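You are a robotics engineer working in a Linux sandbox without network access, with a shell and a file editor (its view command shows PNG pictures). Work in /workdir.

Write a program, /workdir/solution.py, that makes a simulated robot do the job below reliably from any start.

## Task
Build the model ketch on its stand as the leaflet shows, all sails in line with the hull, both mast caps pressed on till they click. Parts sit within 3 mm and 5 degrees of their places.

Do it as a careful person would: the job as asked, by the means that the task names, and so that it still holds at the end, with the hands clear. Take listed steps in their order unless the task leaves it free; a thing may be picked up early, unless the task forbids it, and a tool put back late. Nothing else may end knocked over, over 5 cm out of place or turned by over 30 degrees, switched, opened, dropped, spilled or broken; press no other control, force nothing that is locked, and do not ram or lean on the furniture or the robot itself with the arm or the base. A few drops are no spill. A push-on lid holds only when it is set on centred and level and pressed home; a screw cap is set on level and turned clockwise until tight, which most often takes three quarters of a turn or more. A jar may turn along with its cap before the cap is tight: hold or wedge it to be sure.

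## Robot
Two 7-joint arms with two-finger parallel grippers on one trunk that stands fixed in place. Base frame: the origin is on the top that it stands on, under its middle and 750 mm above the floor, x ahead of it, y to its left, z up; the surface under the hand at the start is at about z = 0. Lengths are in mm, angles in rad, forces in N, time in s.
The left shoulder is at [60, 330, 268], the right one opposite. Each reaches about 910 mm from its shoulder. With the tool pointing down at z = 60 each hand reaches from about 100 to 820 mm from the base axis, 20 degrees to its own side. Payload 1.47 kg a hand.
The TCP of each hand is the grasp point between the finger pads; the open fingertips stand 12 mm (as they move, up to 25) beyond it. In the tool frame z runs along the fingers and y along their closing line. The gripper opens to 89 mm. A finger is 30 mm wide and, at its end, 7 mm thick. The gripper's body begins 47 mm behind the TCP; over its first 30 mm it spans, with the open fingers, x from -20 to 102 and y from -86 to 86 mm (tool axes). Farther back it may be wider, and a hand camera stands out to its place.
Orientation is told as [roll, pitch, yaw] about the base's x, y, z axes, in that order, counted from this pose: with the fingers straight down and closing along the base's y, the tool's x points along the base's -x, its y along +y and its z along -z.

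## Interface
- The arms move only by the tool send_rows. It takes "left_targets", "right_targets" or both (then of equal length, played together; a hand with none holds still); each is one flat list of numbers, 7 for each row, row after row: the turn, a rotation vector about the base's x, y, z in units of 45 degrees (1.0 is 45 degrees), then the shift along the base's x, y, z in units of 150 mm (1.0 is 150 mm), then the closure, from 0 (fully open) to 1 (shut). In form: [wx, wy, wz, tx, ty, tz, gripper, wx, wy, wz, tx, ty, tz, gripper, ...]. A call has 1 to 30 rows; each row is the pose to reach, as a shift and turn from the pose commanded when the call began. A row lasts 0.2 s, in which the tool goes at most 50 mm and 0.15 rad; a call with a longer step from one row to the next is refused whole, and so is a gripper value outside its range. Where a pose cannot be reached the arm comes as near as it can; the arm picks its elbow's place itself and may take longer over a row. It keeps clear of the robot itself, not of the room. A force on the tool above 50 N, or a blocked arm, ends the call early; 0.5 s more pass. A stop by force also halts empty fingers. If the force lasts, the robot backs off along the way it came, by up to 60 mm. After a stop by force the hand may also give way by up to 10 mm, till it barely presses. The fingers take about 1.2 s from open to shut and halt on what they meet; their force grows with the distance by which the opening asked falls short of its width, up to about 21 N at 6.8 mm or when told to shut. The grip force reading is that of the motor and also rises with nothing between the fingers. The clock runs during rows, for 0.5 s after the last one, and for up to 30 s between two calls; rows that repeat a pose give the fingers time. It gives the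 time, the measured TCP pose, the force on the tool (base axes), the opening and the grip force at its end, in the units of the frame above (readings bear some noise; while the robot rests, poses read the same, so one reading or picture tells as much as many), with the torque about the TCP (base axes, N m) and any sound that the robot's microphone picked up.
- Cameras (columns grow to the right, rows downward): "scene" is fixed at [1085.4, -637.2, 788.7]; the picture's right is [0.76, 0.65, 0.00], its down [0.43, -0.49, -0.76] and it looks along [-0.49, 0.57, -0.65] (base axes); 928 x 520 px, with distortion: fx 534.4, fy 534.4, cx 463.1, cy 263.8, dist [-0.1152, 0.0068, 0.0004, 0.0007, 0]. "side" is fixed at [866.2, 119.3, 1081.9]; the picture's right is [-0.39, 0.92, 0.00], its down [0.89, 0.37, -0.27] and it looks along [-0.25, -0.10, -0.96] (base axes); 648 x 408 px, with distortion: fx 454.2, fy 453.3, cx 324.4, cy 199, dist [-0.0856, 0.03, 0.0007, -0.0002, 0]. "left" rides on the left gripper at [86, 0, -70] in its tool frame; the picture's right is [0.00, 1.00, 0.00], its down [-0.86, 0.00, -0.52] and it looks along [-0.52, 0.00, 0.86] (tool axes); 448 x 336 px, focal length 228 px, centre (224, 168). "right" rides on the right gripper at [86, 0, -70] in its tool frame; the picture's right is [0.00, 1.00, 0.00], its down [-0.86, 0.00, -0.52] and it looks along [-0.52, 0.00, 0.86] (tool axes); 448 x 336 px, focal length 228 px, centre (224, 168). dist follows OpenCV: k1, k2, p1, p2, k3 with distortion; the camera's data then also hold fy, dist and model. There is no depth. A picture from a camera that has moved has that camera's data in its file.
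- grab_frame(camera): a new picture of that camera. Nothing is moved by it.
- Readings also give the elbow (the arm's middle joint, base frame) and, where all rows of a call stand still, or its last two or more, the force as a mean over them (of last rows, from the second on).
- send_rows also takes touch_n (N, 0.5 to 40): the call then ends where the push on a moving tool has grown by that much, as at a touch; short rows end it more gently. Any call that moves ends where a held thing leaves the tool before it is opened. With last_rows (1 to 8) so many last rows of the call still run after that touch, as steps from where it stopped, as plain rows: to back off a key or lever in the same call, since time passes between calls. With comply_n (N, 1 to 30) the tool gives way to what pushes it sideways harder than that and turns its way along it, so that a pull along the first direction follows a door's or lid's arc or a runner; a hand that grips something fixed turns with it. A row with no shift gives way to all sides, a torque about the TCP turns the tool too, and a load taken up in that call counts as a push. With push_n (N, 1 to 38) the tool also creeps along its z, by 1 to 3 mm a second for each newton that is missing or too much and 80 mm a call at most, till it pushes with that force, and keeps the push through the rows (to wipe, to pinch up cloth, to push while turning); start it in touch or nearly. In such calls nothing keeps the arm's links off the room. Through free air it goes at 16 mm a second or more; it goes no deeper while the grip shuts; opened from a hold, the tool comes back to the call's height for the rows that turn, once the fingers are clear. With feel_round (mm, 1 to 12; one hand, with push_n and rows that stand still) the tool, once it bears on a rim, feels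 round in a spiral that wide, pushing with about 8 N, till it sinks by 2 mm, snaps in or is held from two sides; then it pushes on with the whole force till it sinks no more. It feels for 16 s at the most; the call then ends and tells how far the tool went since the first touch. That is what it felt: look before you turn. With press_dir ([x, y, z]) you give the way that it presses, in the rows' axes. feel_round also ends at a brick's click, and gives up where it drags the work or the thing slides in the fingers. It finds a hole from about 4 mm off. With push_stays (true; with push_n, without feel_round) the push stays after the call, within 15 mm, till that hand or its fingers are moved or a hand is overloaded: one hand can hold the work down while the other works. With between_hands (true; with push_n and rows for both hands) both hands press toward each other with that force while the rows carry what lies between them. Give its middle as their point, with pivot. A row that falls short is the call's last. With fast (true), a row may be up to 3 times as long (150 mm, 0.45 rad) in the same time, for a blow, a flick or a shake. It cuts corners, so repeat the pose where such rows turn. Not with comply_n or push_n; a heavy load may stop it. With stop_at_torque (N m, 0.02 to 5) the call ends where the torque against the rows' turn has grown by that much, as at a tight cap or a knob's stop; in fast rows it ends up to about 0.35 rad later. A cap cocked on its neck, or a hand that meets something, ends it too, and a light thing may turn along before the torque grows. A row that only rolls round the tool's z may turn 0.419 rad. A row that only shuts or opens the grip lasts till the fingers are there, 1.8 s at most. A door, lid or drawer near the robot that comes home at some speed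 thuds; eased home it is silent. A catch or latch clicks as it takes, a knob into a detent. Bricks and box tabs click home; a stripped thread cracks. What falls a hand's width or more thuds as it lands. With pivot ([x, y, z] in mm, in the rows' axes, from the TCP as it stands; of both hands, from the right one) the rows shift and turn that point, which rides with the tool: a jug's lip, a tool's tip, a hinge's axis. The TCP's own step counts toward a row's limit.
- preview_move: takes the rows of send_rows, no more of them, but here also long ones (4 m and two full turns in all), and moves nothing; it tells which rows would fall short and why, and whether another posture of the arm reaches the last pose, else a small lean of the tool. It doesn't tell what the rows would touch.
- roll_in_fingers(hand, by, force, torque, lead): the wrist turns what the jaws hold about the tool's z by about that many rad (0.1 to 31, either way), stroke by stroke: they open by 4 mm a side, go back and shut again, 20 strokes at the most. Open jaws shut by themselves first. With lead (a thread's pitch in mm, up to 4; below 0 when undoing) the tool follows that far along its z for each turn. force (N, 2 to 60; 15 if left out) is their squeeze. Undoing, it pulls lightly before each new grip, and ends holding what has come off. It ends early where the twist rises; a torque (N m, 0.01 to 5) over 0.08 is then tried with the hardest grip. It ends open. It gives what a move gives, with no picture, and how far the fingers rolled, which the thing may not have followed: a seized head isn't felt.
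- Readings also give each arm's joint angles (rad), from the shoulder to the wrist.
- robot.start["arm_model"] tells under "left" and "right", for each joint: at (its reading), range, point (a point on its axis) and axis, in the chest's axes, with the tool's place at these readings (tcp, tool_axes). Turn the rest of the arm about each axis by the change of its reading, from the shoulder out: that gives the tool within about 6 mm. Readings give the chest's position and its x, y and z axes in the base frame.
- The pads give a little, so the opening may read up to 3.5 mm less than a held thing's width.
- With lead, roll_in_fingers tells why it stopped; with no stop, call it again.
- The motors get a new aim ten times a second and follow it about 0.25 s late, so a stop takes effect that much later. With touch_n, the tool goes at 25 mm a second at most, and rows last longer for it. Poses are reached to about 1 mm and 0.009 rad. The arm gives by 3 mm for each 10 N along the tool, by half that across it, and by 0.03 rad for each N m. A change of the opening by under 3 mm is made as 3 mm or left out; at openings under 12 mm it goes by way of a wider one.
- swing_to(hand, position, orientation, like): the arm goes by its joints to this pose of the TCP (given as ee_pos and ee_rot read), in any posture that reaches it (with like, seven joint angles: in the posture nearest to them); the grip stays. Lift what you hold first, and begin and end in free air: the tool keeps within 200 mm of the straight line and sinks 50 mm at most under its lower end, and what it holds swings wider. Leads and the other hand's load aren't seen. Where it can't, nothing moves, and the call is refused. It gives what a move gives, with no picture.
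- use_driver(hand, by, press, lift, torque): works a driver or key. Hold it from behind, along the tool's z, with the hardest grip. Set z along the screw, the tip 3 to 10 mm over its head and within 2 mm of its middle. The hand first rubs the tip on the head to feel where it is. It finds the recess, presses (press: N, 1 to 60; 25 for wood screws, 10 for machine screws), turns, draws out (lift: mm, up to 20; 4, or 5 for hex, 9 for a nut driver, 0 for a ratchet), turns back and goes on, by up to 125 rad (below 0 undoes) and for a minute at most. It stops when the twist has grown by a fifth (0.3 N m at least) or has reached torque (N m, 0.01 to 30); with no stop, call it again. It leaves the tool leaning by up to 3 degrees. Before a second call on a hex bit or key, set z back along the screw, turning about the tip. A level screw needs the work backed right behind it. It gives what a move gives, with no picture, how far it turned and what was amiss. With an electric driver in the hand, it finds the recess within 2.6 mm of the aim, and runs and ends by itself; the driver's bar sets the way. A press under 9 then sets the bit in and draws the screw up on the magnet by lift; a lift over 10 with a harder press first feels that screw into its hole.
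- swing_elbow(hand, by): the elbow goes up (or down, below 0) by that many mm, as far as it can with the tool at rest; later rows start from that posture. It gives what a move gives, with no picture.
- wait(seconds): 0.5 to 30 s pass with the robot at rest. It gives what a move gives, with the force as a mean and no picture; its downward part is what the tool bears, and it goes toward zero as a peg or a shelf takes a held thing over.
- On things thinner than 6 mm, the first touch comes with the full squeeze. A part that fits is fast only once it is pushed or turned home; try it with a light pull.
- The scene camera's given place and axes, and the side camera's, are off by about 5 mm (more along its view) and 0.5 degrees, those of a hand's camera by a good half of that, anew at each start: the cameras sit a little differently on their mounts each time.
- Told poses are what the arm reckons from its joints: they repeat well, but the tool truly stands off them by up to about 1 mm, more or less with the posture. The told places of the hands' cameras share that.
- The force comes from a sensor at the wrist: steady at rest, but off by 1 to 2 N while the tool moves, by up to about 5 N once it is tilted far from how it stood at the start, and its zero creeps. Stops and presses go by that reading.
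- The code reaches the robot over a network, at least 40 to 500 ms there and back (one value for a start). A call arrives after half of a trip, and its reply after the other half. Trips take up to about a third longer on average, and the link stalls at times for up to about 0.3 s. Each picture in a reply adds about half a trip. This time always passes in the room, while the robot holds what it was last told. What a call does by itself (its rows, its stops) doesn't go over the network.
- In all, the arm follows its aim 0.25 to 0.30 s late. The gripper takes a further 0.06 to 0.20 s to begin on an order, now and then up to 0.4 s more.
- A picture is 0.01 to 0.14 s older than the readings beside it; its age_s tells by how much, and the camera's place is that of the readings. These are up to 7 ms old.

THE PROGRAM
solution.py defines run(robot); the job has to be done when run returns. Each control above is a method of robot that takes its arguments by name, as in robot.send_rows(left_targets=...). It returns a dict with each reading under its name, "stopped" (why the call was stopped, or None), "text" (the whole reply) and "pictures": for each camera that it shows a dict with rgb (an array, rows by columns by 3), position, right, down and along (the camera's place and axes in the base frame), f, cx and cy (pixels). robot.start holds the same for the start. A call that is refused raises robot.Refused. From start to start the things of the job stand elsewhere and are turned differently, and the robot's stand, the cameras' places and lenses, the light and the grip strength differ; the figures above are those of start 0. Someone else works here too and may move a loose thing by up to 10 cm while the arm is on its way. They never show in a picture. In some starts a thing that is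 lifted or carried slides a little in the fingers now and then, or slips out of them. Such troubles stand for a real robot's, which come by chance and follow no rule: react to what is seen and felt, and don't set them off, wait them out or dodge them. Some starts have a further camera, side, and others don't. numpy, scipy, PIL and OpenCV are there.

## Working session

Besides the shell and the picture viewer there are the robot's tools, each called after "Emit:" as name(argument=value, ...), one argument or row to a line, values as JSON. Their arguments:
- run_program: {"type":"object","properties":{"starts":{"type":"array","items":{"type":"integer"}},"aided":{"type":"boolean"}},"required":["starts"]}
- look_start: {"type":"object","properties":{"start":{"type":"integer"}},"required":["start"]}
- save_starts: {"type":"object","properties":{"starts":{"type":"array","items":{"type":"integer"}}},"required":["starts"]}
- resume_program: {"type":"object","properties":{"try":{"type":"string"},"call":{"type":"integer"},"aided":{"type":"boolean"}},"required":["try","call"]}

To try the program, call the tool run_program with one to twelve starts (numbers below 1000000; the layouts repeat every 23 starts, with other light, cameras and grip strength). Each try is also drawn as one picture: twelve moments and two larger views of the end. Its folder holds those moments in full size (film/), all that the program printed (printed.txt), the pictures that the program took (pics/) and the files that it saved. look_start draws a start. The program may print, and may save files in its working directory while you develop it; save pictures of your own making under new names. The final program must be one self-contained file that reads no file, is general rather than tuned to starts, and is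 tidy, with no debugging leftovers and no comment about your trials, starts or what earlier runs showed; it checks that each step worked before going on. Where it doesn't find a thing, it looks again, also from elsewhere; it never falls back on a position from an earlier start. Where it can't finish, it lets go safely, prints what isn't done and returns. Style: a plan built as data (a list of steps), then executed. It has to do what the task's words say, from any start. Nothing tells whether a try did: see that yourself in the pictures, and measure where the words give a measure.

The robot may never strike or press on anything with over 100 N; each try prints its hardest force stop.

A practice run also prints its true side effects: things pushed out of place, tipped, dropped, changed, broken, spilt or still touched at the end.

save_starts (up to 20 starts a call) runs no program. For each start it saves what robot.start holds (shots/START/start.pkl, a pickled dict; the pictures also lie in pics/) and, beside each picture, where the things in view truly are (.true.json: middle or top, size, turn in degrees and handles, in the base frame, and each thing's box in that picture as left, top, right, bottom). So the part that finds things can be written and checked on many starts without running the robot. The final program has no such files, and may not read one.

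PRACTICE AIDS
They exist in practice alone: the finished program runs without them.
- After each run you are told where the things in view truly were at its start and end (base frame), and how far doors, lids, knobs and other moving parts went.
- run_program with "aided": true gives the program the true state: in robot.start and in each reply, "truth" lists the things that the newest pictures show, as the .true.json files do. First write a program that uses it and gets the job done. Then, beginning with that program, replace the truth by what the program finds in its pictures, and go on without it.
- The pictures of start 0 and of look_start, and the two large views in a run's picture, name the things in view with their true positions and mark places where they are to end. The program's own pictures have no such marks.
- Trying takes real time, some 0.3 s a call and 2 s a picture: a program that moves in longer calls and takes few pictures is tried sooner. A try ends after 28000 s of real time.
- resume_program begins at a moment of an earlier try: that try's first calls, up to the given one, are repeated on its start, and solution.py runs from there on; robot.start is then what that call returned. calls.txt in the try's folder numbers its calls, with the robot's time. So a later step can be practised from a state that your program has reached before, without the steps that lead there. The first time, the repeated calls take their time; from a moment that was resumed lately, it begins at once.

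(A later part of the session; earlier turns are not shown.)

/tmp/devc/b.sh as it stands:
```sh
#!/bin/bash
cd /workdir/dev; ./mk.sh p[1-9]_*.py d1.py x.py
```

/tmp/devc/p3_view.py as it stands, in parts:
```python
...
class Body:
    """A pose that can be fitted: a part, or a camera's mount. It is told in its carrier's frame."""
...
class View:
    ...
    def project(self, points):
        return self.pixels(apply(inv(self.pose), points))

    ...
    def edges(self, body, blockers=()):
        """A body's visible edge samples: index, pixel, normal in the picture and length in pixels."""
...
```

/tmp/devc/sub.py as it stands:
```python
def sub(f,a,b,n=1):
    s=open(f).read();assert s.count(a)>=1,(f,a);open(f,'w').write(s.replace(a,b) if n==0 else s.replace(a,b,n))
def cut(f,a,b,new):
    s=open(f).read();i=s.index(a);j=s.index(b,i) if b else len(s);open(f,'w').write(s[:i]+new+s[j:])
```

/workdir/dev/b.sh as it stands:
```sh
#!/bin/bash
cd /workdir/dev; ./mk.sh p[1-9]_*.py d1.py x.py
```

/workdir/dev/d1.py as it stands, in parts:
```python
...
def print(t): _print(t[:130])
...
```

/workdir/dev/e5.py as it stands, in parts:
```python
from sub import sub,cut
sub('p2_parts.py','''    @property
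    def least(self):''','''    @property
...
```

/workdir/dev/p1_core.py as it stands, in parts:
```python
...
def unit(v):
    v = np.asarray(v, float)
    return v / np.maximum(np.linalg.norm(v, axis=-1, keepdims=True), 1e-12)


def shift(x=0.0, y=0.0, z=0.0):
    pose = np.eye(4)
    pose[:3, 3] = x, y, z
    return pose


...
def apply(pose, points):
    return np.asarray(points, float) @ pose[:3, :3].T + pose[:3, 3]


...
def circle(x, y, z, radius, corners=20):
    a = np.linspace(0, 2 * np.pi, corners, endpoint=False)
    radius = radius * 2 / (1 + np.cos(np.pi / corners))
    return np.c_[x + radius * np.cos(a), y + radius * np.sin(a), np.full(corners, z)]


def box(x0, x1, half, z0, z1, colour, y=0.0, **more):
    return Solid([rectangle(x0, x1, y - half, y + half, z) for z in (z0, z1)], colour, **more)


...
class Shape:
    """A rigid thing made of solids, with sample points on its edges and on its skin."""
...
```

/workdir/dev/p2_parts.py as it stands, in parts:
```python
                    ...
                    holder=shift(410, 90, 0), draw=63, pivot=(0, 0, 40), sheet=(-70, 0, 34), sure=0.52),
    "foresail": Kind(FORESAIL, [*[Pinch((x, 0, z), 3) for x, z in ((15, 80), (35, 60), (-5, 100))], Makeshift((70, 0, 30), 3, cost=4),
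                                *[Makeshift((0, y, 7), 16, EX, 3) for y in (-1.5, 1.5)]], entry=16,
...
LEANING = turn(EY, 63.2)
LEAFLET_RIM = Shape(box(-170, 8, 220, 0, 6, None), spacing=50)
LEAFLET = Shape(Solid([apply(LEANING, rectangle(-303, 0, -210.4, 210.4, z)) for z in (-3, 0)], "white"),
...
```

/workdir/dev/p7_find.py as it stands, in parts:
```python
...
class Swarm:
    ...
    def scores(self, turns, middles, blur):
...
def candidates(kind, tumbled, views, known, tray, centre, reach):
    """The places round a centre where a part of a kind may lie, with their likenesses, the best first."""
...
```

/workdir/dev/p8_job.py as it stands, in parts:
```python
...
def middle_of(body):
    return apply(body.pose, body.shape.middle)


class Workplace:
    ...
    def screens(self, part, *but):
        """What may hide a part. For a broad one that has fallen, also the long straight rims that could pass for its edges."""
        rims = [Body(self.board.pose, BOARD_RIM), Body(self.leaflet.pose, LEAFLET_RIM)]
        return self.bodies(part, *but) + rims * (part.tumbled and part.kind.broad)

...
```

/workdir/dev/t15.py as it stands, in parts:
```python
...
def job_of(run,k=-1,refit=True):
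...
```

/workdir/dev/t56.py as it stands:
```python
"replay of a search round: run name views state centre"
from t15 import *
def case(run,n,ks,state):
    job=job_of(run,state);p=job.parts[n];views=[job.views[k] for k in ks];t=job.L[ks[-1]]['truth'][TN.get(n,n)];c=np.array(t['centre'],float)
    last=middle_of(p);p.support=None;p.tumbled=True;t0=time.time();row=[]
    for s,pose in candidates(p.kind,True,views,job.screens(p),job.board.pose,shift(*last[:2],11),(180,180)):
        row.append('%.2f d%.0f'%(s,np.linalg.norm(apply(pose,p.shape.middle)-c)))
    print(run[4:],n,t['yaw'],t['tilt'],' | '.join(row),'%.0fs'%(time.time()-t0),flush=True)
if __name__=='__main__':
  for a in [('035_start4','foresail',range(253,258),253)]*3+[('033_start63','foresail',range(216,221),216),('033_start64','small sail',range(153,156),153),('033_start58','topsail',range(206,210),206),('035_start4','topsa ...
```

```bash
cd /workdir/dev; cat p7_find.py
```

```text
# ---------------------------------------------------------------- finding things

HOP = 7.0  # from how high a small part may be let go, if the fingers are in the way when it is turned over


def find_tray(view):
    tray = Body(None, TRAY)
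    seeds = [shift(x, y, BOARD_HEIGHT) @ turn(EZ, a)
             for x in range(400, 701, 100) for y in range(-250, 251, 100) for a in range(70, 111, 2)]
    best = [pose for _, pose in sweep(tray, [view], (), seeds, (50, 50, 0), 1.7)[:4]]
    score = seek(tray, [view], (), best, (8, 8, 0), (5, 5, 0.5, 0.2, 0.2, 1), 4)
    note(f"tray {score:.2f} {tray.pose[:3, 3].round(1)}")
    return tray.pose


def find_leaflet(views, tray):
    leaflet = Body(None, LEAFLET)
    seeds = [tray @ shift(x, y, -BOARD_HEIGHT) @ turn(EZ, a)
             for x in (-100, 0, 100) for y in (150, 250) for a in range(-114, -65, 2)]
    best = [pose for _, pose in sweep(leaflet, views, (), seeds, (50, 50, 0), 1.4)[:4]]
    score = seek(leaflet, views, (), best, (8, 8, 0), (5, 5, 0.5, 0.2, 0.2, 1), 4)
    note(f"leaflet {score:.2f} {leaflet.pose[:3, 3].round(1)}")
    return leaflet.pose


@cache
def rests_of(kind, tumbled):
    """The directions in a part's frame that may point down when it lies on a flat top. Untumbled, only round ones lie on their sides."""
    if kind.rests:
        return kind.rests
    corners = kind.shape.corners - kind.shape.centroid
    faces = ConvexHull(corners).equations
    likes = likes_of(kind)[:, :3, :3]
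    rocked = unit(circle(0, 0, 7, 1, 12))
    found = []
    for *down, depth in faces[np.argsort(-faces[:, 3])]:
        steady = (apply(align(EZ, down), rocked) @ corners.T).max(1).min() > -depth
        if steady and depth > 2.5 * faces[:, 3].max() and all((likes @ down @ other).max() < 0.9 for other in found):
            found.append(np.array(down))
    return [rest for rest in found if tumbled or rest[2] < -0.99 or kind.symmetry == ROUND and rest[2] < 0.9]


def levelled(kind, pose):
    """The pose nearest to a given one in which a part can lie on a flat top."""
    downs = [(pose @ like)[:3, :3] @ rest for rest in rests_of(kind, True) for like in likes_of(kind)]
    return about(apply(pose, kind.shape.middle), align(min(downs, key=lambda down: down[2]), -EZ)) @ pose


def lowered(shape, pose, level):
    return shift(z=level - apply(pose, shape.corners)[:, 2].min()) @ pose


def leaning(tray, shape, pose):
    """The poses in which a thing that lies level near the board's edge might lean on that edge instead."""
    middle = apply(pose, shape.middle)
    local = apply(inv(tray), middle) - BOARD.middle
    beyond = np.abs(local[:2]) - BOARD.size[:2] / 2
    out = tray[:3, beyond.argmax()] * np.sign(local[beyond.argmax()])
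    if not -8 < beyond.max() < ((middle - apply(pose, shape.corners)) @ out).max() + 6:
        return []
    return [lowered(shape, about(middle, turn(np.cross(EZ, out), a)) @ pose, tray[2, 3] - BOARD_HEIGHT) for a in range(0, 50, 7)]


def recognise(part, views, blockers, tray, poses, reach):
    """Fits a loose part where it lies best, about one of the level poses. Gives its agreement."""
    levels = np.unique(ground(tray, apply(poses[0], part.shape.middle) + circle(0, 0, 0, reach + 6)))
    flat = [lowered(part.shape, pose, level) for pose in poses for level in levels]
    tilted = [other for pose in poses for other in leaning(tray, part.shape, pose)]
    found = [(seek(part, views, blockers, flat, (reach, reach, 0), (3, 3, 0.5, 0.7, 0.7, 4)), part.pose)]
    if tilted:
        found.append((seek(part, views, blockers, tilted, (reach, reach, 0), (3, 3, 1, 4, 4, 4)) - 0.03, part.pose))
    if len(views) > 1:
        found.append((seek(part, views, blockers, [max(found, key=first)[1]], (3, 3, 6), (3, 3, 3, 6, 6, 4)) - 0.07, part.pose))
    score, part.pose = max(found, key=first)
    return score


def spun(part, pose, degrees):
    return [about(apply(pose, part.shape.middle), turn(EZ, a)) @ pose for a in degrees]


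def strangeness(kind, pose, tints):
    """How much tints speak against a part that lies like this, on the scale of agreements."""
    under = np.clip(0.5 - pose[2, 2], 0, 1)
    tint = (1 - under, under) @ kind.tints
    spread = np.array([0.25, 0.05, 0.09]) + np.abs(tint) * (0, 0.15, 0.1) + np.ptp(kind.tints, axis=0) * under * (1.1 - under)
    return 0.03 * (((tints - tint) / spread) ** 2).sum(-1).clip(max=20)


def tint_of(body, views, blockers):
    """The mean tint of the pixels in which a body should show."""
    seen = [np.zeros((1, 3))]
    for view in views:
        points = apply(view.place(body), body.shape.skin[0])
        hidden = obscured(np.zeros(3), points, [*blockers, *fingers_of(view)], view.place)
        v, u = np.nonzero(view.cover([body]))
        nearest = cKDTree(view.pixels(points)).query(np.c_[u, v])[1]
        seen.append(view.tints()[v, u][~hidden[nearest]])
    return np.concatenate(seen).mean(0)


class Chart:
    """The table as views show it from above, less what known bodies cover."""

    def __init__(self, views, known, centre, reach, pitch):
        self.spots = apply(centre, grid((*reach, 0), pitch)).reshape(2 * int(reach[1] / pitch) + 1, -1, 3)
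        self.axes, self.pitch = centre[:3, :2], pitch
        self.layers = [(view, view.tints(), 1 - cv2.dilate(view.cover([*known, *fingers_of(view)]), np.ones((5, 5)))) for view in views]
        self.levels = {}

    def level(self, z):
        """The grain and the tints at a height."""
        if z not in self.levels:
            spots, total, weight = self.spots * (1, 1, 0) + EZ * z, 0, 0.02
            for view, tints, free in self.layers:
                pixels, rays = view.project(spots), view.pose[:3, 3] - spots
                steepness = unit(rays)[..., 2] ** 8 * (300 / rays[..., 2]) ** 2
                share = np.float32(view.sample(pixels, free) * view.inside(pixels) * steepness)[..., None]
                grain = cv2.GaussianBlur(grain_of(view.sample(pixels)), (0, 0), 0.8)
                total, weight = total + np.dstack([grain, view.sample(pixels, tints)]) * share, weight + share
            self.levels[z] = cv2.split(total / weight)
        return self.levels[z]

    def match(self, kind, pose):
        """How well the chart shows a part that lies like this, for each spot under its middle."""
        shape, half = kind.shape, int(kind.shape.radius / self.pitch) + 2
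        middle = apply(pose, shape.middle)

        def pixels(points):
            return (apply(pose, points) - middle) @ self.axes / self.pitch + half

        index = shape.outline(apply(inv(pose), middle + 400 * EZ))
        tangents = shape.tangents[index] @ pose[:3, :3].T @ self.axes
        lengths = np.linalg.norm(tangents, axis=1) * shape.lengths[index]
        if lengths.sum() < 20:
            return np.full(self.spots.shape[:2], -np.inf)
        edges = np.zeros((2 * half + 1, 2 * half + 1, 2), np.float32)
        np.add.at(edges, tuple(pixels(shape.points[index]).round().astype(int).T[::-1]),
                  -grain_across(unit(tangents)) * lengths[:, None] / (lengths.sum() + 20))
        face = paint(np.zeros(edges.shape[:2], np.float32), [pixels(solid.corners) for solid in shape.solids])
        layers = self.level(4 * round(np.average(apply(pose, shape.points[index])[:, 2], weights=lengths) / 4))
        found = [cv2.filter2D(layer, -1, kernel, borderType=cv2.BORDER_CONSTANT)
                 for layer, kernel in zip(layers, [*cv2.split(edges), *[face / face.sum()] * 3])]
        return found[0] + found[1] - 0.5 * strangeness(kind, pose, np.dstack(found[2:]))

    def guesses(self, kind, rests, levels, count):
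        """The likeliest poses of a part that lies at one of the levels."""
        shape = kind.shape
        poses = [lowered(shape, pose, level) for level in levels
                 for pose in postures(kind, np.zeros(3), rests, min(20, 130 * self.pitch / shape.radius))]
        best, which = np.full(self.spots.shape[:2], -np.inf), np.zeros(self.spots.shape[:2], int)
        for k, pose in enumerate(poses):
            scores = self.match(kind, pose)
            which[scores > best] = k
            best = np.maximum(best, scores)
        peaks = np.argwhere(best == cv2.dilate(best, np.ones((11, 11))))
        peaks = peaks[np.argsort(-best[tuple(peaks.T)])[:count]]
        return [(best[v, u], shift(*(self.spots[v, u] - apply(poses[which[v, u]], shape.middle))[:2]) @ poses[which[v, u]]) for v, u in peaks]


class Swarm:
    """Finds a part that may lean at any angle: many poses close in on the pixels that have its tints and edges."""

    def __init__(self, kind, views, known, tray):
        self.shape, self.views, self.tray, self.dice = kind.shape, views, tray, np.random.default_rng()
        self.layers, self.frees = [], []
        for view in views:
            tints, board = view.tints()[..., 1:], view.cover([Body(tray, BOARD)]) > 0
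            free = 1 - cv2.dilate(view.cover([*known, *fingers_of(view)]), np.ones((3, 3)))
            table = np.median(tints[~board & (free > 0)], 0) if (free[~board] > 0).any() else 0
            strange = np.linalg.norm(tints - table * ~board[..., None], axis=2)
            unlike = np.linalg.norm(tints[:, :, None] - kind.tints[:, 1:], axis=3).min(2)
            self.layers.append(np.float32((strange - unlike) / (strange + unlike + 0.05) * free * (view.rgb.min(2) < 250)))
            self.frees.append(free)

    def tinted(self, view, layer, points):
        """How much points, given in a camera's frame, show in the part's tints rather than in those of the ground."""
        pixels = view.pixels(points)
        return view.sample(pixels, layer) * view.inside(pixels)

    def scores(self, turns, middles, blur):
        shape, total = self.shape, 0
        spots, normals = (np.float32(values) for values in (shape.facets[0] - shape.centroid, shape.facets[1]))
        edges = np.arange(0, len(shape.points), 1 + len(shape.points) // 150)
        points, tangents, sides = (np.float32(values[edges]) for values in (shape.points - shape.centroid, shape.tangents, shape.normals))
        for view, layer, free in zip(self.views, self.layers, self.frees):
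            axes = np.float32(turns.transpose(0, 2, 1) @ view.pose[:3, :3])
            places = np.float32(apply(inv(view.pose), middles))[:, None]
            eyes = np.float32(unit(-places @ axes.transpose(0, 2, 1))[:, 0])
            total += 2 * (self.tinted(view, layer, spots @ axes + places) * (eyes @ normals.T).clip(0)).mean(1)
            front, back = (eyes @ sides[:, k].T > 0 for k in (0, 1))
            pixels = view.pixels(points @ axes + places)
            along = view.pixels((points + tangents) @ axes + places) - pixels
            du, dv = along[..., 0], along[..., 1]
            lengths = np.hypot(du, dv) + 1e-6
            shown = ((front != back) | front & shape.sharp[edges]) * view.inside(pixels)
            grain = view.sample(pixels, view.grain(blur))
            support = (grain[..., 0] * (dv * dv - du * du) - grain[..., 1] * 2 * du * dv) / lengths
            total += 0.5 * (support * shown * view.sample(pixels, free)).sum(1) / ((lengths * shown).sum(1) + 5)
        low = (turns[:, 2] @ spots.T).min(1) + middles[:, 2] - ground(self.tray, middles)
        return total / len(self.views) - 0.02 * (-3 - low).clip(0) - 0.002 * (low - 10).clip(0)

    def settle(self, middles):
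        """The best pose that a swarm finds, starting with the part's centroid at the given points."""
        turns = Rotation.random(len(middles), self.dice).as_matrix()
        for step, blur, count in ((1, 3, 1200), (0.6, 3, 700), (0.35, 2, 400), (0.2, 1.5, 200), (0.1, 1.0, 100)):
            scores = self.scores(turns, middles, blur)
            for _ in range(10):
                sizes = step * self.dice.uniform(0.2, 1, (len(middles), 1))
                other_turns = Rotation.from_rotvec(self.dice.normal(0, 0.45, middles.shape) * sizes).as_matrix() @ turns
                other_middles = middles + self.dice.normal(0, 0.12 * self.shape.radius + 2, middles.shape) * sizes
                others = self.scores(other_turns, other_middles, blur)
                better = others > scores
                turns[better], middles[better], scores[better] = other_turns[better], other_middles[better], others[better]
                best = np.argsort(-scores)[np.arange(count) % int(0.7 * count)]
                turns, middles, scores = turns[best], middles[best], scores[best]
        return shift(*middles[0]) @ turn(Rotation.from_matrix(turns[0]).as_rotvec()) @ shift(*-self.shape.centroid)

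    def guesses(self, centre, reach, count):
        """Poses with the part's centroid in a box round a centre. Each is begun away from where the earlier ones ended."""
        spots = apply(centre, self.dice.uniform(-1, 1, (200, 300, 3)) * reach)
        votes = sum(self.tinted(view, layer, apply(inv(view.pose), spots)) for view, layer in zip(self.views, self.layers)).ravel()
        spots = spots.reshape(-1, 3)
        votes[spots[:, 2] < ground(self.tray, spots)] = -np.inf
        for _ in range(count):
            pose = self.settle(self.dice.choice(spots[np.argsort(-votes)[:600]], 2000))
            votes -= 0.2 * len(self.views) * (np.linalg.norm(spots - apply(pose, self.shape.centroid), axis=1) < 0.5 * self.shape.radius)
            yield pose


def likeness(part, views, blockers):
    """How much the views speak for a part's being where it is believed to be.

    Its tint counts fully only if it stands loose. A loose one is also doubted if most of it would be hidden.
    """
    loose = part.support == "ground"
    doubt = strangeness(part.kind, part.pose, tint_of(part, views, blockers)) * (1 if loose and not part.tumbled else 0.4)
    shown, whole = (sum(view.support(part, STILL, hiding, 0)[1] for view in views) for hiding in (blockers, ()))
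    return agreement([(view, part) for view in views], blockers)[0] * (min(1, shown / (0.75 * whole + 1)) if loose else 1) - doubt


def postures(kind, middle, rests, step):
    """The ways in which a part may lie with its middle at a point."""
    return [shift(*middle) @ turn(EZ, a) @ align(rest, -EZ) @ shift(*-kind.shape.middle) for rest in rests
            for a in np.arange(0, 360 / kind.symmetry if abs(rest[2]) > 0.99 else 360, step)]


def candidates(kind, tumbled, views, known, tray, centre, reach):
    """The places round a centre where a part of a kind may lie, with their likenesses, the best first."""
    part, rests, large, found = Part(None, kind.shape, kind=kind, tumbled=tumbled), rests_of(kind, tumbled), kind.large, []
    chart = Chart(views, known, centre, reach, 3.5 if large else 2)
    for _, guess in chart.guesses(kind, rests, np.unique(ground(tray, chart.spots)), 4 if large else 6):
        middle = apply(guess, kind.shape.middle)
        showing = sorted((view for view in views if view.shows(middle[None])[0]), key=lambda view: view.remoteness(middle))[:4]
        if showing:
            poses = spun(part, guess, (-2, 0, 2, 178, 180, 182)) if large else postures(kind, middle, rests, 20)
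            recognise(part, showing, known, tray, poses, 14 if large else 9)
            found.append((likeness(part, showing, known), part.pose))
    if tumbled and large:
        for part.pose in Swarm(kind, views, known, tray).guesses(shift(z=40) @ centre, (*reach, 60), 4):
            seek(part, views, known, [part.pose], (4, 4, 4), PROPPED)
            found.append((likeness(part, views, known) - 0.07, part.pose))
    return sorted(found, key=first, reverse=True)


def lead_of_best(part, believed, views, blockers, tray):
    """Fits a loose part near a pose. Tells by how much that fit is better than one the other way round."""
    kind = part.kind
    if kind.large:
        poses = spun(part, levelled(kind, believed), range(-6, 7, 2))
    else:
        poses = postures(kind, apply(believed, kind.shape.middle), rests_of(kind, part.tumbled), 12)
    best = recognise(part, views, blockers, tray, poses, 7), part.pose
    axes = (EZ, *part.pose[:3, :2].T) if part.tumbled and not kind.rests else (EZ,)
    turned = [levelled(kind, about(apply(best[1], kind.shape.middle), turn(axis, 180)) @ best[1]) for axis in axes]
    turned = [pose for pose in turned if mismatch(kind, pose, best[1]) > 90]
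    rival = (recognise(part, views, blockers, tray, turned, 5), part.pose) if turned else (0, None)
    found = sorted([best, rival], key=first, reverse=True)
    if part.tumbled and (kind.large or found[0][0] < kind.sure):
        poses = [believed, *Swarm(kind, views, blockers, tray).guesses(believed @ shift(*part.shape.centroid), 10 + 0.4 * part.shape.radius, 2)]
        score = seek(part, views, blockers, poses, (4, 4, 4), PROPPED) - 0.07
        note(f"    propped {score:.2f}")
        if score > found[0][0]:
            found.insert(0, (score + 0.04, part.pose))
    part.pose = found[0][1]
    note(f"    lead {best[0]:.2f} {rival[0]:.2f}")
    return found[0][0] - found[1][0]


def free_places(part, rest, tray, bodies, shoulders):
    """Poses in which a part could be set down on one of its sides, on the board or before it; roomy and near ones first."""
    kind, shape, ranked = part.kind, part.shape, []
    things = cKDTree(Room(tray, bodies).points[:, :2])
    spots = apply(tray, grid((470, 286, 0), 26) + (15, 96, 0))
    spots = spots[(spots[:, 0] > 280) & ((np.abs(apply(inv(tray), spots)[:, :2]) > (280, 0)).all(1) | (ground(tray, spots) > 1))]
    spots[:, 2] = ground(tray, spots)
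    distances = np.linalg.norm((spots[:, None] - shoulders)[..., :2], axis=2)
    reach = (np.abs(distances.min(1) - 430) / 80) ** 2 + np.linalg.norm(spots - middle_of(part), axis=1) / 250
    for pose in postures(kind, np.zeros(3), [rest], 30):
        pose = lowered(shape, turn(EZ, heading(tray)) @ pose, 0)
        shadow = np.unique(np.round(apply(pose, shape.skin[0])[:, :2] / 10), axis=0) * 10
        gaps = things.query(spots[:, None, :2] + shadow, distance_upper_bound=50)[0].min(1)
        costs = np.where(gaps > 16, reach + ((50 - gaps).clip(0) / 15) ** 2, np.inf)
        for _ in range(5):
            k = costs.argmin()
            ranked.append((costs[k], shift(*spots[k]) @ pose))
            costs[np.linalg.norm(spots - spots[k], axis=1) < 120] = np.inf
    return [pose for cost, pose in sorted(ranked, key=first)[:36] if cost < np.inf]


def slides(part, tray, bodies, shoulders):
    """Shifts by which a part could be pushed along the ground, those to roomy places first."""
    points = Room(tray, bodies).points
    skin, ranked, dice = apply(part.pose, part.shape.skin[0]), [], np.random.default_rng()
    things = cKDTree(points[points[:, 2] > skin[:, 2].min() + 2, :2])
    walls = cKDTree(points[points[:, 2] > skin[:, 2].min() + 2])
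    for way in unit(circle(0, 0, 0, 1, 16)):
        least = min(3, walls.query(skin)[0].min()) - 0.5
        for distance in range(3, 130, 3):
            moved = skin + way * distance
            middle = moved.mean(0)
            if walls.query(moved, distance_upper_bound=5)[0].min() < least or middle[0] > max(skin[:, 0].mean(), tray[0, 3] + 200):
                break
            if distance % 30 == 0:
                gaps = things.query(moved[:, :2], distance_upper_bound=70)[0].clip(max=70)
                reach = np.linalg.norm((middle - shoulders)[:, :2], axis=1).min()
                cost = ((reach - 450) / 60) ** 2 + 5 * (np.ptp(ground(tray, moved)) > 0) + distance / 20 - gaps.min() / 2 - gaps.mean() / 3
                ranked.append((cost + dice.normal(0, 2), way * distance))
    return [move for _, move in sorted(ranked, key=first)[:30]]


def pushes(part, way):
    """Poses of the shut hand from which its fingertips would push a part along a way, with their costs."""
    skin = apply(part.pose, part.shape.skin[0])
    base = apply(part.pose, part.shape.centroid) * (1, 1, 0) + EZ * skin[:, 2].min()
    line = (skin - base)[np.abs((skin - base) @ np.cross(EZ, way)) < 10]
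    frame, poses, costs = turn(EZ * np.arctan2(way[1], way[0])), [], []
    for tilt, toward, yaw in itertools.product((0, 25, 45, 65), range(0, 360, 45), range(0, 360, 90)):
        pose = frame @ turn(apply(turn(EZ, toward), EX), tilt) @ turn(EZ, yaw) @ TOOL_DOWN @ shift(z=-finger_tip(0))
        dip = apply(pose, hand_corners(0))[:, 2].min()
        for height, back in itertools.product((1, 4, 12), (11, 20, 30)):
            met = line[line[:, 2] > 1.3 * height + 1.2]
            if len(met) and (tilt or not toward):
                poses.append(shift(*base + way * ((met @ way).min() - back) + EZ * (height - dip)) @ pose)
                costs.append((tilt / 30) ** 2 + 2 * (yaw % 180 == 0) + back / 10 + abs(height - 4) / 4)
    return np.reshape(poses, (-1, 4, 4)), np.random.default_rng().normal(costs, 0.5)


def toppling(part, pose):
    """A pose just above a given one from which a part falls into that. It leans toward the way the part lies now."""
    axis = np.cross(pose[:3, :3] @ part.pose[2, :3], EZ)
    leans = [about(apply(pose, part.shape.centroid), turn(axis, a)) @ pose for a in range(0, 60, 3)]
    lows = np.array([apply(lean, part.shape.corners)[:, 2].min() for lean in leans])
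    return lowered(part.shape, leans[int(0.6 * lows.argmin())], lows[0] + HOP)
```

```bash
cd /workdir/dev; cat show.py t15.py lk.sh; cat d1.py
```

```text
"show.py RUN 'v1,v2' 'names' [scale w h lines]"
from devlib import *
SH={'stand':STAND,'board':BOARD,'holders':HOLDERS,'leaflet':LEAFLET,**{n:k.shape for n,k in KINDS.items()}}
def bodies_at(L,k):
    return {n:Body(p,SH[n],n,c) for n,(p,c,*_) in L[k]['state']['bodies'].items() if p is not None}
if __name__=='__main__':
    L,V=load_meta(sys.argv[1]);ks=eval('['+sys.argv[2]+']');names=sys.argv[3].split(',')
    a=[float(x) for x in sys.argv[4:]]+[None]*5;sc=a[0] or 3;w=int(a[1] or 150);h=int(a[2] or 130);mode=a[3] if a[3] is not None else 2
    ims=[];lab=[]
    for k in ks:
        k,j=k if isinstance(k,tuple) else (k,k)
        B=bodies_at(L,j);bs=[B[n] for n in names if n in B and B[n].carrier in (None,V[k].side)]
        for lines in {2:(False,True),1:(True,),0:(False,)}[mode]:
            ims.append(overlay(V[k],bs,fingers_of(V[k]),sc,(w,h),1.25,lines));lab.append(k)
    tile(ims,int(a[4] or max(1,1800//(w*sc))),'/workdir/v/a.png',1,lab)
from devlib import *
exec(open("d1.py").read());print=_print
import glob,time
def metas(d):
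    if os.path.exists(d+'meta.pkl'): return pickle.load(open(d+'meta.pkl','rb'))
    f=open(d+'meta.pks','rb');L=[]
    try:
        while 1: L.append(pickle.load(f))
    except Exception: return L
def job_of(run,k=-1,refit=True):
    "job in the state of view k, with all views"
    d=glob.glob('/workdir/runs/%s/'%run)[0]
    L=metas(d)
    class R: start=pickle.load(open('../shots/0/start.pkl','rb'))
    job=Job(R());job.views=[];job.L=L
    S=L[k]['state']
    for a,s in zip(job.arms,S['arms']): a.mount.pose=s[0].copy();a.pose=a.aim=job.home(a)
    for b in [job.stand,job.board,job.holders,job.leaflet,*job.parts.values()]:
        x=S['bodies'][b.name];b.pose,b.carrier,b.built=x[:3]
        if len(x)>3: b.support,b.handy,b.tumbled=x[3:]
        elif isinstance(b,Part) and b.kind.holder is not None: b.support='holder'
        if b.built: b.pivot=b.kind.pivot
    for e in L:
        cam=dict(e['cam']);cam['rgb']=cv2.imdecode(cam['rgb'],1);a=job.arms[('left','right').index(e['side'])]
        job.views.append(View(cam,a.mount,e['tool'],e['side'],e['open']))
    if run.startswith('025'):
        a=job.arms[1];views=[v for v in job.views if v.side==a.side];stand=Body(job.stand.pose,STAND)
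        fit([(v,b) for v in views for b in [stand,*fingers_of(v)]],{stand:(2,2,1,.1,.1,.5),a.mount:(1,1,1,.35,.35,.35)},job.bodies(job.stand),(5,4,3,2,2))
    g=np.array([4.8,.05,.12])
    for v in job.views: v.balance(job.board.pose,job.bodies(),g);g=v.grey
    DEV['truth']=L[k]['truth'];DEV['job']=job
    return job
def note(text,part=None): print(text,'' if part is None else middle_of(part).round(1),flush=True)
def silhouette(view,body):
    m=np.zeros(view.size[::-1],np.uint8);P=view.place(body)
    for s in body.shape.solids:
        c=apply(P,s.corners);c=c[c[:,2]>15]
        if len(c)>2: cv2.fillConvexPoly(m,cv2.convexHull(np.int32(view.pixels(c).clip(-2000,2000)*8)),1,shift=3)
    return m>0
STARTS=(0,1,2,3,5,6,8,10,11,12,15,19)
if __name__=='__main__':
  out={}
  for s in STARTS:
    job=job_of('025_start%d'%s);known=job.bodies();row=[]
    for n in ('red hull','blue hull','cask','hatch','dinghy','cabin','lifebuoy','main cap'):
        p=job.parts[n];t=DEV['truth'][TN.get(n,n)];c=np.array(t['centre'])
        vs=[v for v in job.views if v.inside(v.project(c),10) and (c-v.pose[:3,3])@v.pose[:3,2]>0]
        vs=sorted(vs,key=lambda v:np.linalg.norm(v.pose[:3,3]-c))[:4]
        if 'hull' in n: poses=[shift(*c)@turn(EZ,t['yaw']+a)@shift(*-p.shape.middle) for a in (-1,0,1)]
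        else: poses=[shift(*c)@turn(EZ,a)@align(r,-EZ)@shift(*-p.shape.middle) for r in rests_of(p.kind) if r[2]<-.99 or p.kind.symmetry==ROUND and r[2]<.9 for a in range(0,360,20)]
        sc=recognise(p,vs,known,job.board.pose,poses,4)
        row.append('%s %.2f/%.0f'%(n[:4],sc,np.linalg.norm(middle_of(p)-c)))
        out[s,n]=p.pose
    print(s,*row,flush=True)
  pickle.dump(out,open('poses.pkl','wb'))
  for n,k in KINDS.items(): print(n,[r.round(1).tolist() for r in rests_of(k)])
import devlib;devlib.note=note
#!/bin/bash
# key lines only: lk.sh RUN from to
./lg.sh $1 ${2:-18} ${3:-9999} 400 | grep -v -E "held \[|gripped|v[0-9]+ seat [0-9]|lead |propped |review |hover 0.[5-9]|error " | sed -E 's/ grasp \[.*//; s/^[0-9]+:t[0-9]+ //; s/([0-9])\.[0-9]([] ])/\1\2/g; s/examined/ex/; s/ views//' | cut -c1-${4:-140}


# ======== development harness
import pickle, time, os, traceback, resource
cv2.setNumThreads(1)
DEV=dict(truth={},meta=[],t0=time.time(),job=None,calls=0,log=[],now=0)
TN={"red hull":"red lower hull","blue hull":"blue upper hull","cask":"water cask","hatch":"fore hatch","cabin":"deck cabin","main cap":"mast cap","mizzen cap":"mast cap"}
def note(text,part=None):
    extra=''
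    if part is not None and part.pose is not None and part.carrier is None:
        extra=' at %s hd %.1f tilt %.1f'%(middle_of(part).round(1),heading(part.pose),angle(part.pose[:3,2],EZ))
        t=DEV['truth'].get(TN.get(part.name,part.name))
        if t: extra+=' TRUE %s %s %s'%(t['centre'],t['yaw'],t['tilt'])
    line='[%d/%d t%d c%d v%d] '%(time.time()-DEV['t0'],time.process_time(),DEV['now'],DEV['calls'],len(DEV['meta']))+text+extra
    open('log.txt','a').write(line+'\n')
    if text.startswith('SETBACK') and LOUD and 'dev' not in text: print(line[:110])
class Spy:
    def __init__(s,robot): s.r=robot;s.start=robot.start;s.Refused=robot.Refused;s.see(robot.start)
    def see(s,r):
        DEV['now']=r.get('time',DEV['now'])
        for t in r.get('truth',[]) or []:
            if 'centre' in t: DEV['truth'][t['name']]=t
    def __getattr__(s,n):
        f=getattr(s.r,n)
        def call(**k):
            r=f(**k);DEV['calls']+=1;s.see(r)
            DEV['log'].append((n,{a:b for a,b in k.items() if 'targets' not in a},{a:b for a,b in r.items() if a not in ('pictures','truth','text')}))
            if r.get('heard'): note('   HEARD %s'%r['heard'])
            if r.get('stopped') and 'touch_n' not in k: note('   STOPPED %s'%r['stopped'][:90])
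            return r
        return call
def state(job):
    return dict(arms=[(a.mount.pose.copy(),DEV['told'][a.side],a.shoulder,a.closure,a.offset) for a in job.arms],
        bodies={b.name:(None if b.pose is None else b.pose.copy(),b.carrier,getattr(b,'built',False),getattr(b,'support',None),getattr(b,'handy',None),getattr(b,'tumbled',None)) for b in [job.stand,job.board,job.holders,job.leaflet,*job.parts.values()]})
def look(self):
    self.settle()
    picture=self.robot.grab_frame(camera=self.side)["pictures"][self.side]
    DEV['meta'].append(0);pickle.dump(dict(side=self.side,tool=self.pose,open=self.opening,cam={k:(cv2.imencode('.png',v)[1] if k=='rgb' else v) for k,v in picture.items()},state=state(DEV['job']),truth=dict(DEV['truth'])),open('meta.pks','ab'))
    return self.view(picture)
Arm.look=look
_init=Workplace.__init__
def init(self,robot):
    _init(self,robot);DEV['job']=self;DEV['told']={a.side:a.mount.pose.copy() for a in self.arms}
Workplace.__init__=init
LOUD=True;STOP=None;EXTRA=None
_carry=Job.carry_out
def carry(self,action,*parts):
    if STOP and (action,*[p.name for p in parts])==STOP:
        if EXTRA: EXTRA(self)
        return Setback('dev stop')
    return _carry(self,action,*parts)
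_search=Workplace.search
def search(self,part,*a):
    if DEV.get('lost',0)>=LOST: raise Setback('dev: no more searching')
    try: return _search(self,part,*a)
    except Setback as e:
        DEV['lost']=DEV.get('lost',0)+('nowhere' in str(e));raise
Workplace.search=search;LOST=1
_print=print
def print(t): _print(t[:130])
Job.carry_out=carry
_run=run
def run(robot):
    try: _run(Spy(robot))
    except Exception: print(traceback.format_exc()[-500:]);note(traceback.format_exc())
    note('END rss %d MB'%(resource.getrusage(resource.RUSAGE_SELF).ru_maxrss/1024))
    pickle.dump(DEV['log'],open('calls.pkl','wb'))
```

```bash
cd /workdir/dev; cat > t58.py <<'E'
from t15 import *
job=job_of('035_start4',253);p=job.parts['foresail'];views=[job.views[k] for k in range(253,258)]
t=job.L[257]['truth']['foresail'];print(t, middle_of(p))
last=middle_of(p);p.support=None;p.tumbled=True
C=candidates(p.kind,True,views,job.screens(p),job.board.pose,shift(*last[:2],11),(180,180))
for s,pose in C: print(round(s,2),apply(pose,p.shape.middle).round(),pose[:3,1].round(2))
ims=[]
for v in views:
    im=v.rgb.copy()
    for (s,pose),col in zip(C[:2],((255,0,0),(0,255,0))):
        idx,px,_,_=v.edges(Body(pose,p.shape),job.screens(p))
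        for u,w in px: cv2.circle(im,(int(u),int(w)),0,col,-1)
    u,w=v.project(np.array(t['centre'],float));cv2.circle(im,(int(u),int(w)),3,(255,0,255),-1)
    ims.append(im)
ims.append(np.zeros_like(ims[0]))
cv2.imwrite('/workdir/v/a.png',np.vstack([np.hstack(ims[:3]),np.hstack(ims[3:])])[...,::-1])
E
python t58.py
```

```text
{'name': 'foresail', 'centre': [489.0, -83.0, 72.0], 'size': [139.0, 3.0, 150.0], 'yaw': -177.0, 'tilt': 90, 'foot_top_z': [11.0, 132.0]} [471.29  18.69 215.07]
0.49 [488. -83.  73.] [-0.87 -0.05 -0.5 ]
0.43 [296.  -3.   2.] [-0.    0.01 -1.  ]
0.34 [320. -33.  65.] [-0.74 -0.01  0.67]
0.28 [306.  49.  10.] [-0.76 -0.02  0.65]
0.28 [327. -65.  32.] [-0.33 -0.    0.95]
0.05 [491. -91.  81.] [0.86 0.15 0.49]
0.02 [496. -77.  80.] [0.9  0.16 0.41]
0.02 [495. -71.  80.] [0.9  0.16 0.4 ]
```

View /workdir/v/a.png

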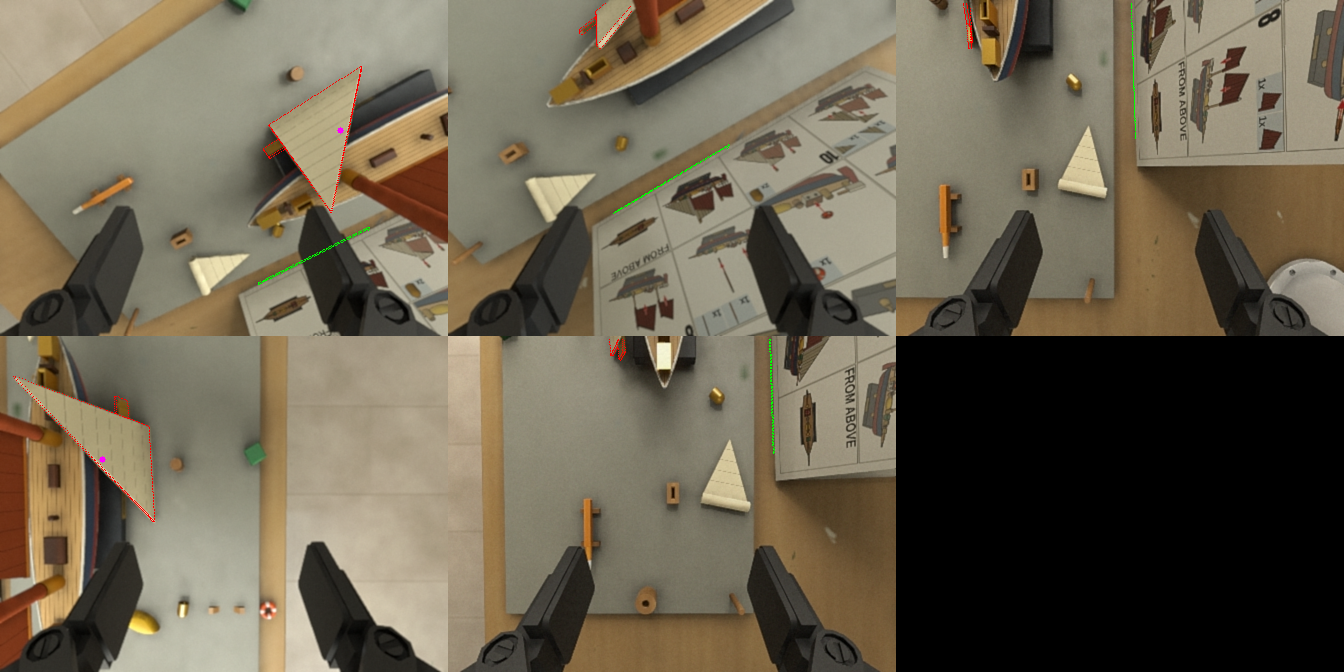

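```bash
cd /workdir/dev; python - <<'E'
from sub import sub
sub('p2_parts.py',"LEAFLET_RIM = Shape(box(-170, 8, 220, 0, 6, None), spacing=50)","LEAFLET_RIM = Shape(box(-170, 20, 225, 0, 6, None), spacing=50)")
sub('p7_find.py',"""                others = self.scores(other_turns, other_middles, blur)
""","""                axes = unit(self.dice.normal(0, self.shape.size, middles[::5].shape))  # some try it the other way round
                other_turns[::5], other_middles[::5] = turns[::5] @ Rotation.from_rotvec(np.pi * axes).as_matrix(), middles[::5]
                others = self.scores(other_turns, other_middles, blur)
""")
E
timeout 550 python t56.py
```

```text
start4 foresail -177.0 90 0.49 d2 | 0.49 d2 | 0.30 d71 | 0.29 d63 | 0.22 d263 | 0.02 d14 | -0.04 d254 | -0.05 d11 23s
start4 foresail -177.0 90 0.30 d71 | 0.29 d63 | 0.22 d263 | 0.16 d60 | 0.08 d29 | 0.06 d50 | -0.04 d254 | -0.06 d6 27s
start4 foresail -177.0 90 0.49 d2 | 0.30 d71 | 0.29 d63 | 0.22 d263 | 0.13 d59 | 0.07 d29 | -0.04 d254 | -0.08 d17 23s
start63 foresail 91.0 14 0.57 d0 | 0.57 d0 | 0.57 d0 | 0.57 d0 | 0.21 d145 | 0.16 d156 | 0.16 d120 | 0.11 d119 22s
start64 small sail 115.0 56 0.64 d1 | 0.64 d1 | 0.64 d1 | 0.64 d1 | 0.26 d25 | -0.13 d109 | -0.14 d195 | -0.18 d172 13s
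start58 topsail -56.0 90 0.54 d10 | 0.23 d35 | 0.19 d28 | 0.19 d184 | 0.19 d169 | 0.16 d55 | 0.14 d225 | 0.11 d218 15s
start4 topsail 61.0 76 0.68 d1 | 0.61 d1 | 0.61 d1 | 0.61 d1 | 0.49 d10 | 0.26 d20 | 0.08 d148 | 0.06 d130 15s
```

```bash
cd /workdir/dev; cp xp.py x.py; ./b.sh; cd ..; python -c "import solution"
```

```text
(no output)
```

Emit:
run_program(
  starts=[2,7,15,20],
  aided=true,
)

```text
start 2: the program ran to its end; ended at 5250 s after 2391 calls; force stops 0; side effects: none; picture: runs/036_start2/film.png
truly, at the start (base frame, mm): red lower hull middle [675.0, -380.0, 28.0], turned 90.0 degrees; blue upper hull middle [713.0, 96.0, 34.0], turned -90.0 degrees; rudder middle [600.0, -502.0, 49.0], turned 90.0 degrees; bowsprit middle [600.0, 159.0, 25.0], turned -89.0 degrees; deck cabin middle [547.0, -444.0, 25.0], turned 115.0 degrees; lifebuoy middle [558.0, -351.0, 15.0], turned -149.0 degrees; water cask middle [599.0, 18.0, 21.0], turned -69.0 degrees; dinghy middle [551.0, -22.0, 19.0], turned -78.0 degrees; fore hatch middle [628.0, -69.0, 18.0], turned 2.0 degrees; long mast middle [525.0, 245.0, 109.0], turned 90.0 degrees; short mast middle [525.0, -545.0, 71.0], turned 90.0 degrees; large sail middle [410.0, -446.0, 75.0], turned 90.0 degrees; topsail middle [410.0, 206.0, 42.0], turned 90.0 degrees; small sail middle [495.0, -449.0, 63.0], turned 90.0 degrees; foresail middle [490.0, 138.0, 84.0], turned 90.0 degrees; mast cap middle [598.0, 269.0, 18.0], turned 29.0 degrees
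truly, at the end (base frame, mm): red lower hull middle [500.0, -160.0, 58.0], turned 90.0 degrees; blue upper hull middle [500.0, -160.0, 88.0], turned 90.0 degrees; rudder middle [500.0, -311.0, 78.0], turned 90.0 degrees; bowsprit middle [500.0, 2.0, 91.0], turned -180.0 degrees; deck cabin middle [415.0, -589.0, 14.0], turned 126.0 degrees; lifebuoy middle [557.0, -351.0, 15.0], turned -137.0 degrees; water cask middle [499.0, -195.0, 97.0], turned 39.0 degrees; dinghy middle [500.0, -153.0, 95.0], turned -91.0 degrees; fore hatch middle [499.0, -89.0, 94.0], turned -90.0 degrees; long mast middle [525.0, 245.0, 109.0], turned 90.0 degrees; short mast middle [525.0, -545.0, 71.0], turned 90.0 degrees; large sail middle [410.0, -446.0, 75.0], turned 90.0 degrees; topsail middle [410.0, 206.0, 41.0], turned 90.0 degrees; small sail middle [495.0, -449.0, 62.0], turned 90.0 degrees; foresail middle [490.0, 139.0, 84.0], turned 90.0 degrees; mast cap middle [597.0, 269.0, 17.0], turned 28.0 degrees
FAILED cabin: the grip missed the cabin
FAILED lifebuoy: the cabin is not where it was

start 7: the program ran to its end; ended at 4643 s after 2650 calls; force stops 0; side effects: none; picture: runs/036_start7/film.png
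truly, at the start (base frame, mm): red lower hull middle [699.0, -433.0, 28.0], turned -105.0 degrees; blue upper hull middle [675.0, 180.0, 34.0], turned 90.0 degrees; rudder middle [600.0, -402.0, 49.0], turned 90.0 degrees; bowsprit middle [600.0, 259.0, 25.0], turned -85.0 degrees; deck cabin middle [587.0, -507.0, 15.0], turned 172.0 degrees; lifebuoy middle [717.0, -172.0, 15.0], turned 50.0 degrees; water cask middle [705.0, -68.0, 21.0], turned 180.0 degrees; dinghy middle [558.0, 165.0, 19.0], turned 107.0 degrees; fore hatch middle [540.0, 277.0, 18.0], turned -132.0 degrees; long mast middle [525.0, 345.0, 109.0], turned 90.0 degrees; short mast middle [525.0, -445.0, 71.0], turned 90.0 degrees; large sail middle [410.0, -346.0, 75.0], turned 90.0 degrees; topsail middle [410.0, 306.0, 42.0], turned 90.0 degrees; small sail middle [495.0, -349.0, 63.0], turned 90.0 degrees; foresail middle [490.0, 238.0, 84.0], turned 90.0 degrees; mast cap middle [672.0, -76.0, 18.0], turned -97.0 degrees
truly, at the end (base frame, mm): red lower hull middle [500.0, -60.0, 58.0], turned 90.0 degrees; blue upper hull middle [500.0, -60.0, 88.0], turned 90.0 degrees; rudder middle [595.0, -330.0, 15.0], turned 142.0 degrees; bowsprit middle [500.0, 102.0, 91.0], turned -156.0 degrees; deck cabin middle [500.0, -127.0, 101.0], turned -90.0 degrees; lifebuoy middle [501.0, -128.0, 111.0], turned -77.0 degrees; water cask middle [499.0, -94.0, 97.0], turned 66.0 degrees; dinghy middle [500.0, -52.0, 95.0], turned 90.0 degrees; fore hatch middle [500.0, 11.0, 94.0], turned 90.0 degrees; long mast middle [525.0, 345.0, 109.0], turned 90.0 degrees; short mast middle [525.0, -445.0, 71.0], turned 90.0 degrees; large sail middle [410.0, -346.0, 75.0], turned 90.0 degrees; topsail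 middle [410.0, 306.0, 41.0], turned 90.0 degrees; small sail middle [495.0, -349.0, 62.0], turned 90.0 degrees; foresail middle [490.0, 239.0, 84.0], turned 90.0 degrees; mast cap middle [672.0, -76.0, 18.0], turned -97.0 degrees
FAILED rudder: a move was refused: row 1 steps farther than a row can; nothing moved

start 15: the program ran to its end; ended at 2545 s after 1552 calls; force stops 0; side effects: none; picture: runs/036_start15/film.png
truly, at the start (base frame, mm): red lower hull middle [725.0, -380.0, 28.0], turned 90.0 degrees; blue upper hull middle [770.0, 92.0, 34.0], turned -84.0 degrees; rudder middle [650.0, -502.0, 49.0], turned 90.0 degrees; bowsprit middle [650.0, 159.0, 25.0], turned -90.0 degrees; deck cabin middle [650.0, -405.0, 25.0], turned 90.0 degrees; lifebuoy middle [630.0, -236.0, 15.0], turned -74.0 degrees; water cask middle [700.0, -106.0, 21.0], turned -13.0 degrees; dinghy middle [584.0, -304.0, 19.0], turned 142.0 degrees; fore hatch middle [780.0, -346.0, 13.0], turned -80.0 degrees; long mast middle [575.0, 245.0, 109.0], turned 90.0 degrees; short mast middle [575.0, -545.0, 71.0], turned 90.0 degrees; large sail middle [460.0, -446.0, 75.0], turned 90.0 degrees; topsail middle [460.0, 206.0, 42.0], turned 90.0 degrees; small sail middle [545.0, -449.0, 63.0], turned 90.0 degrees; foresail middle [540.0, 138.0, 84.0], turned 90.0 degrees; mast cap middle [784.0, -97.0, 8.0], turned 83.0 degrees
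truly, at the end (base frame, mm): red lower hull middle [550.0, -160.0, 58.0], turned 90.0 degrees; blue upper hull middle [550.0, -160.0, 88.0], turned 90.0 degrees; rudder middle [550.0, -311.0, 78.0], turned 90.0 degrees; bowsprit middle [551.0, 2.0, 91.0], turned -157.0 degrees; deck cabin middle [550.0, -228.0, 101.0], turned 90.0 degrees; lifebuoy middle [550.0, -228.0, 111.0], turned 144.0 degrees; water cask middle [550.0, -194.0, 97.0], turned 9.0 degrees; dinghy middle [550.0, -152.0, 95.0], turned 90.0 degrees; fore hatch middle [551.0, -90.0, 94.0], turned -90.0 degrees; long mast middle [575.0, 245.0, 109.0], turned 90.0 degrees; short mast middle [575.0, -545.0, 71.0], turned 90.0 degrees; large sail middle [460.0, -446.0, 75.0], turned 90.0 degrees; topsail middle [460.0, 206.0, 41.0], turned 90.0 degrees; small sail middle [545.0, -449.0, 62.0], turned 90.0 degrees; foresail middle [540.0, 139.0, 84.0], turned 90.0 degrees; mast cap middle [784.0, -97.0, 8.0], turned 83.0 degrees

start 20: the program ran to its end; ended at 2026 s after 1387 calls; force stops 0; side effects: none; picture: runs/036_start20/film.png
truly, at the start (base frame, mm): red lower hull middle [675.0, -280.0, 28.0], turned 90.0 degrees; blue upper hull middle [706.0, 261.0, 34.0], turned 97.0 degrees; rudder middle [600.0, -402.0, 49.0], turned 90.0 degrees; bowsprit middle [600.0, 259.0, 25.0], turned -88.0 degrees; deck cabin middle [584.0, -279.0, 25.0], turned -152.0 degrees; lifebuoy middle [689.0, -22.0, 15.0], turned -144.0 degrees; water cask middle [552.0, -219.0, 21.0], turned -170.0 degrees; dinghy middle [710.0, -74.0, 19.0], turned 11.0 degrees; fore hatch middle [555.0, 132.0, 18.0], turned -103.0 degrees; long mast middle [525.0, 345.0, 109.0], turned 90.0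 degrees; short mast middle [525.0, -445.0, 71.0], turned 90.0 degrees; large sail middle [410.0, -346.0, 75.0], turned 90.0 degrees; topsail middle [410.0, 306.0, 42.0], turned 90.0 degrees; small sail middle [495.0, -349.0, 63.0], turned 90.0 degrees; foresail middle [490.0, 238.0, 84.0], turned 90.0 degrees; mast cap middle [734.0, 19.0, 8.0], turned 56.0 degrees
truly, at the end (base frame, mm): red lower hull middle [500.0, -60.0, 58.0], turned 90.0 degrees; blue upper hull middle [500.0, -60.0, 88.0], turned 90.0 degrees; rudder middle [500.0, -210.0, 78.0], turned 90.0 degrees; bowsprit middle [499.0, 102.0, 91.0], turned -148.0 degrees; deck cabin middle [500.0, -127.0, 101.0], turned -90.0 degrees; lifebuoy middle [499.0, -127.0, 111.0], turned 151.0 degrees; water cask middle [500.0, -94.0, 97.0], turned -93.0 degrees; dinghy middle [500.0, -52.0, 95.0], turned -91.0 degrees; fore hatch middle [500.0, 11.0, 94.0], turned -179.0 degrees; long mast middle [525.0, 345.0, 109.0], turned 90.0 degrees; short mast middle [525.0, -445.0, 71.0], turned 90.0 degrees; large sail middle [410.0, -346.0, 75.0], turned 90.0 degrees; topsail middle [410.0, 306.0, 41.0], turned 90.0 degrees; small sail middle [495.0, -349.0, 62.0], turned 90.0 degrees; foresail middle [490.0, 239.0, 84.0], turned 90.0 degrees; mast cap middle [734.0, 19.0, 8.0], turned 56.0 degrees
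```

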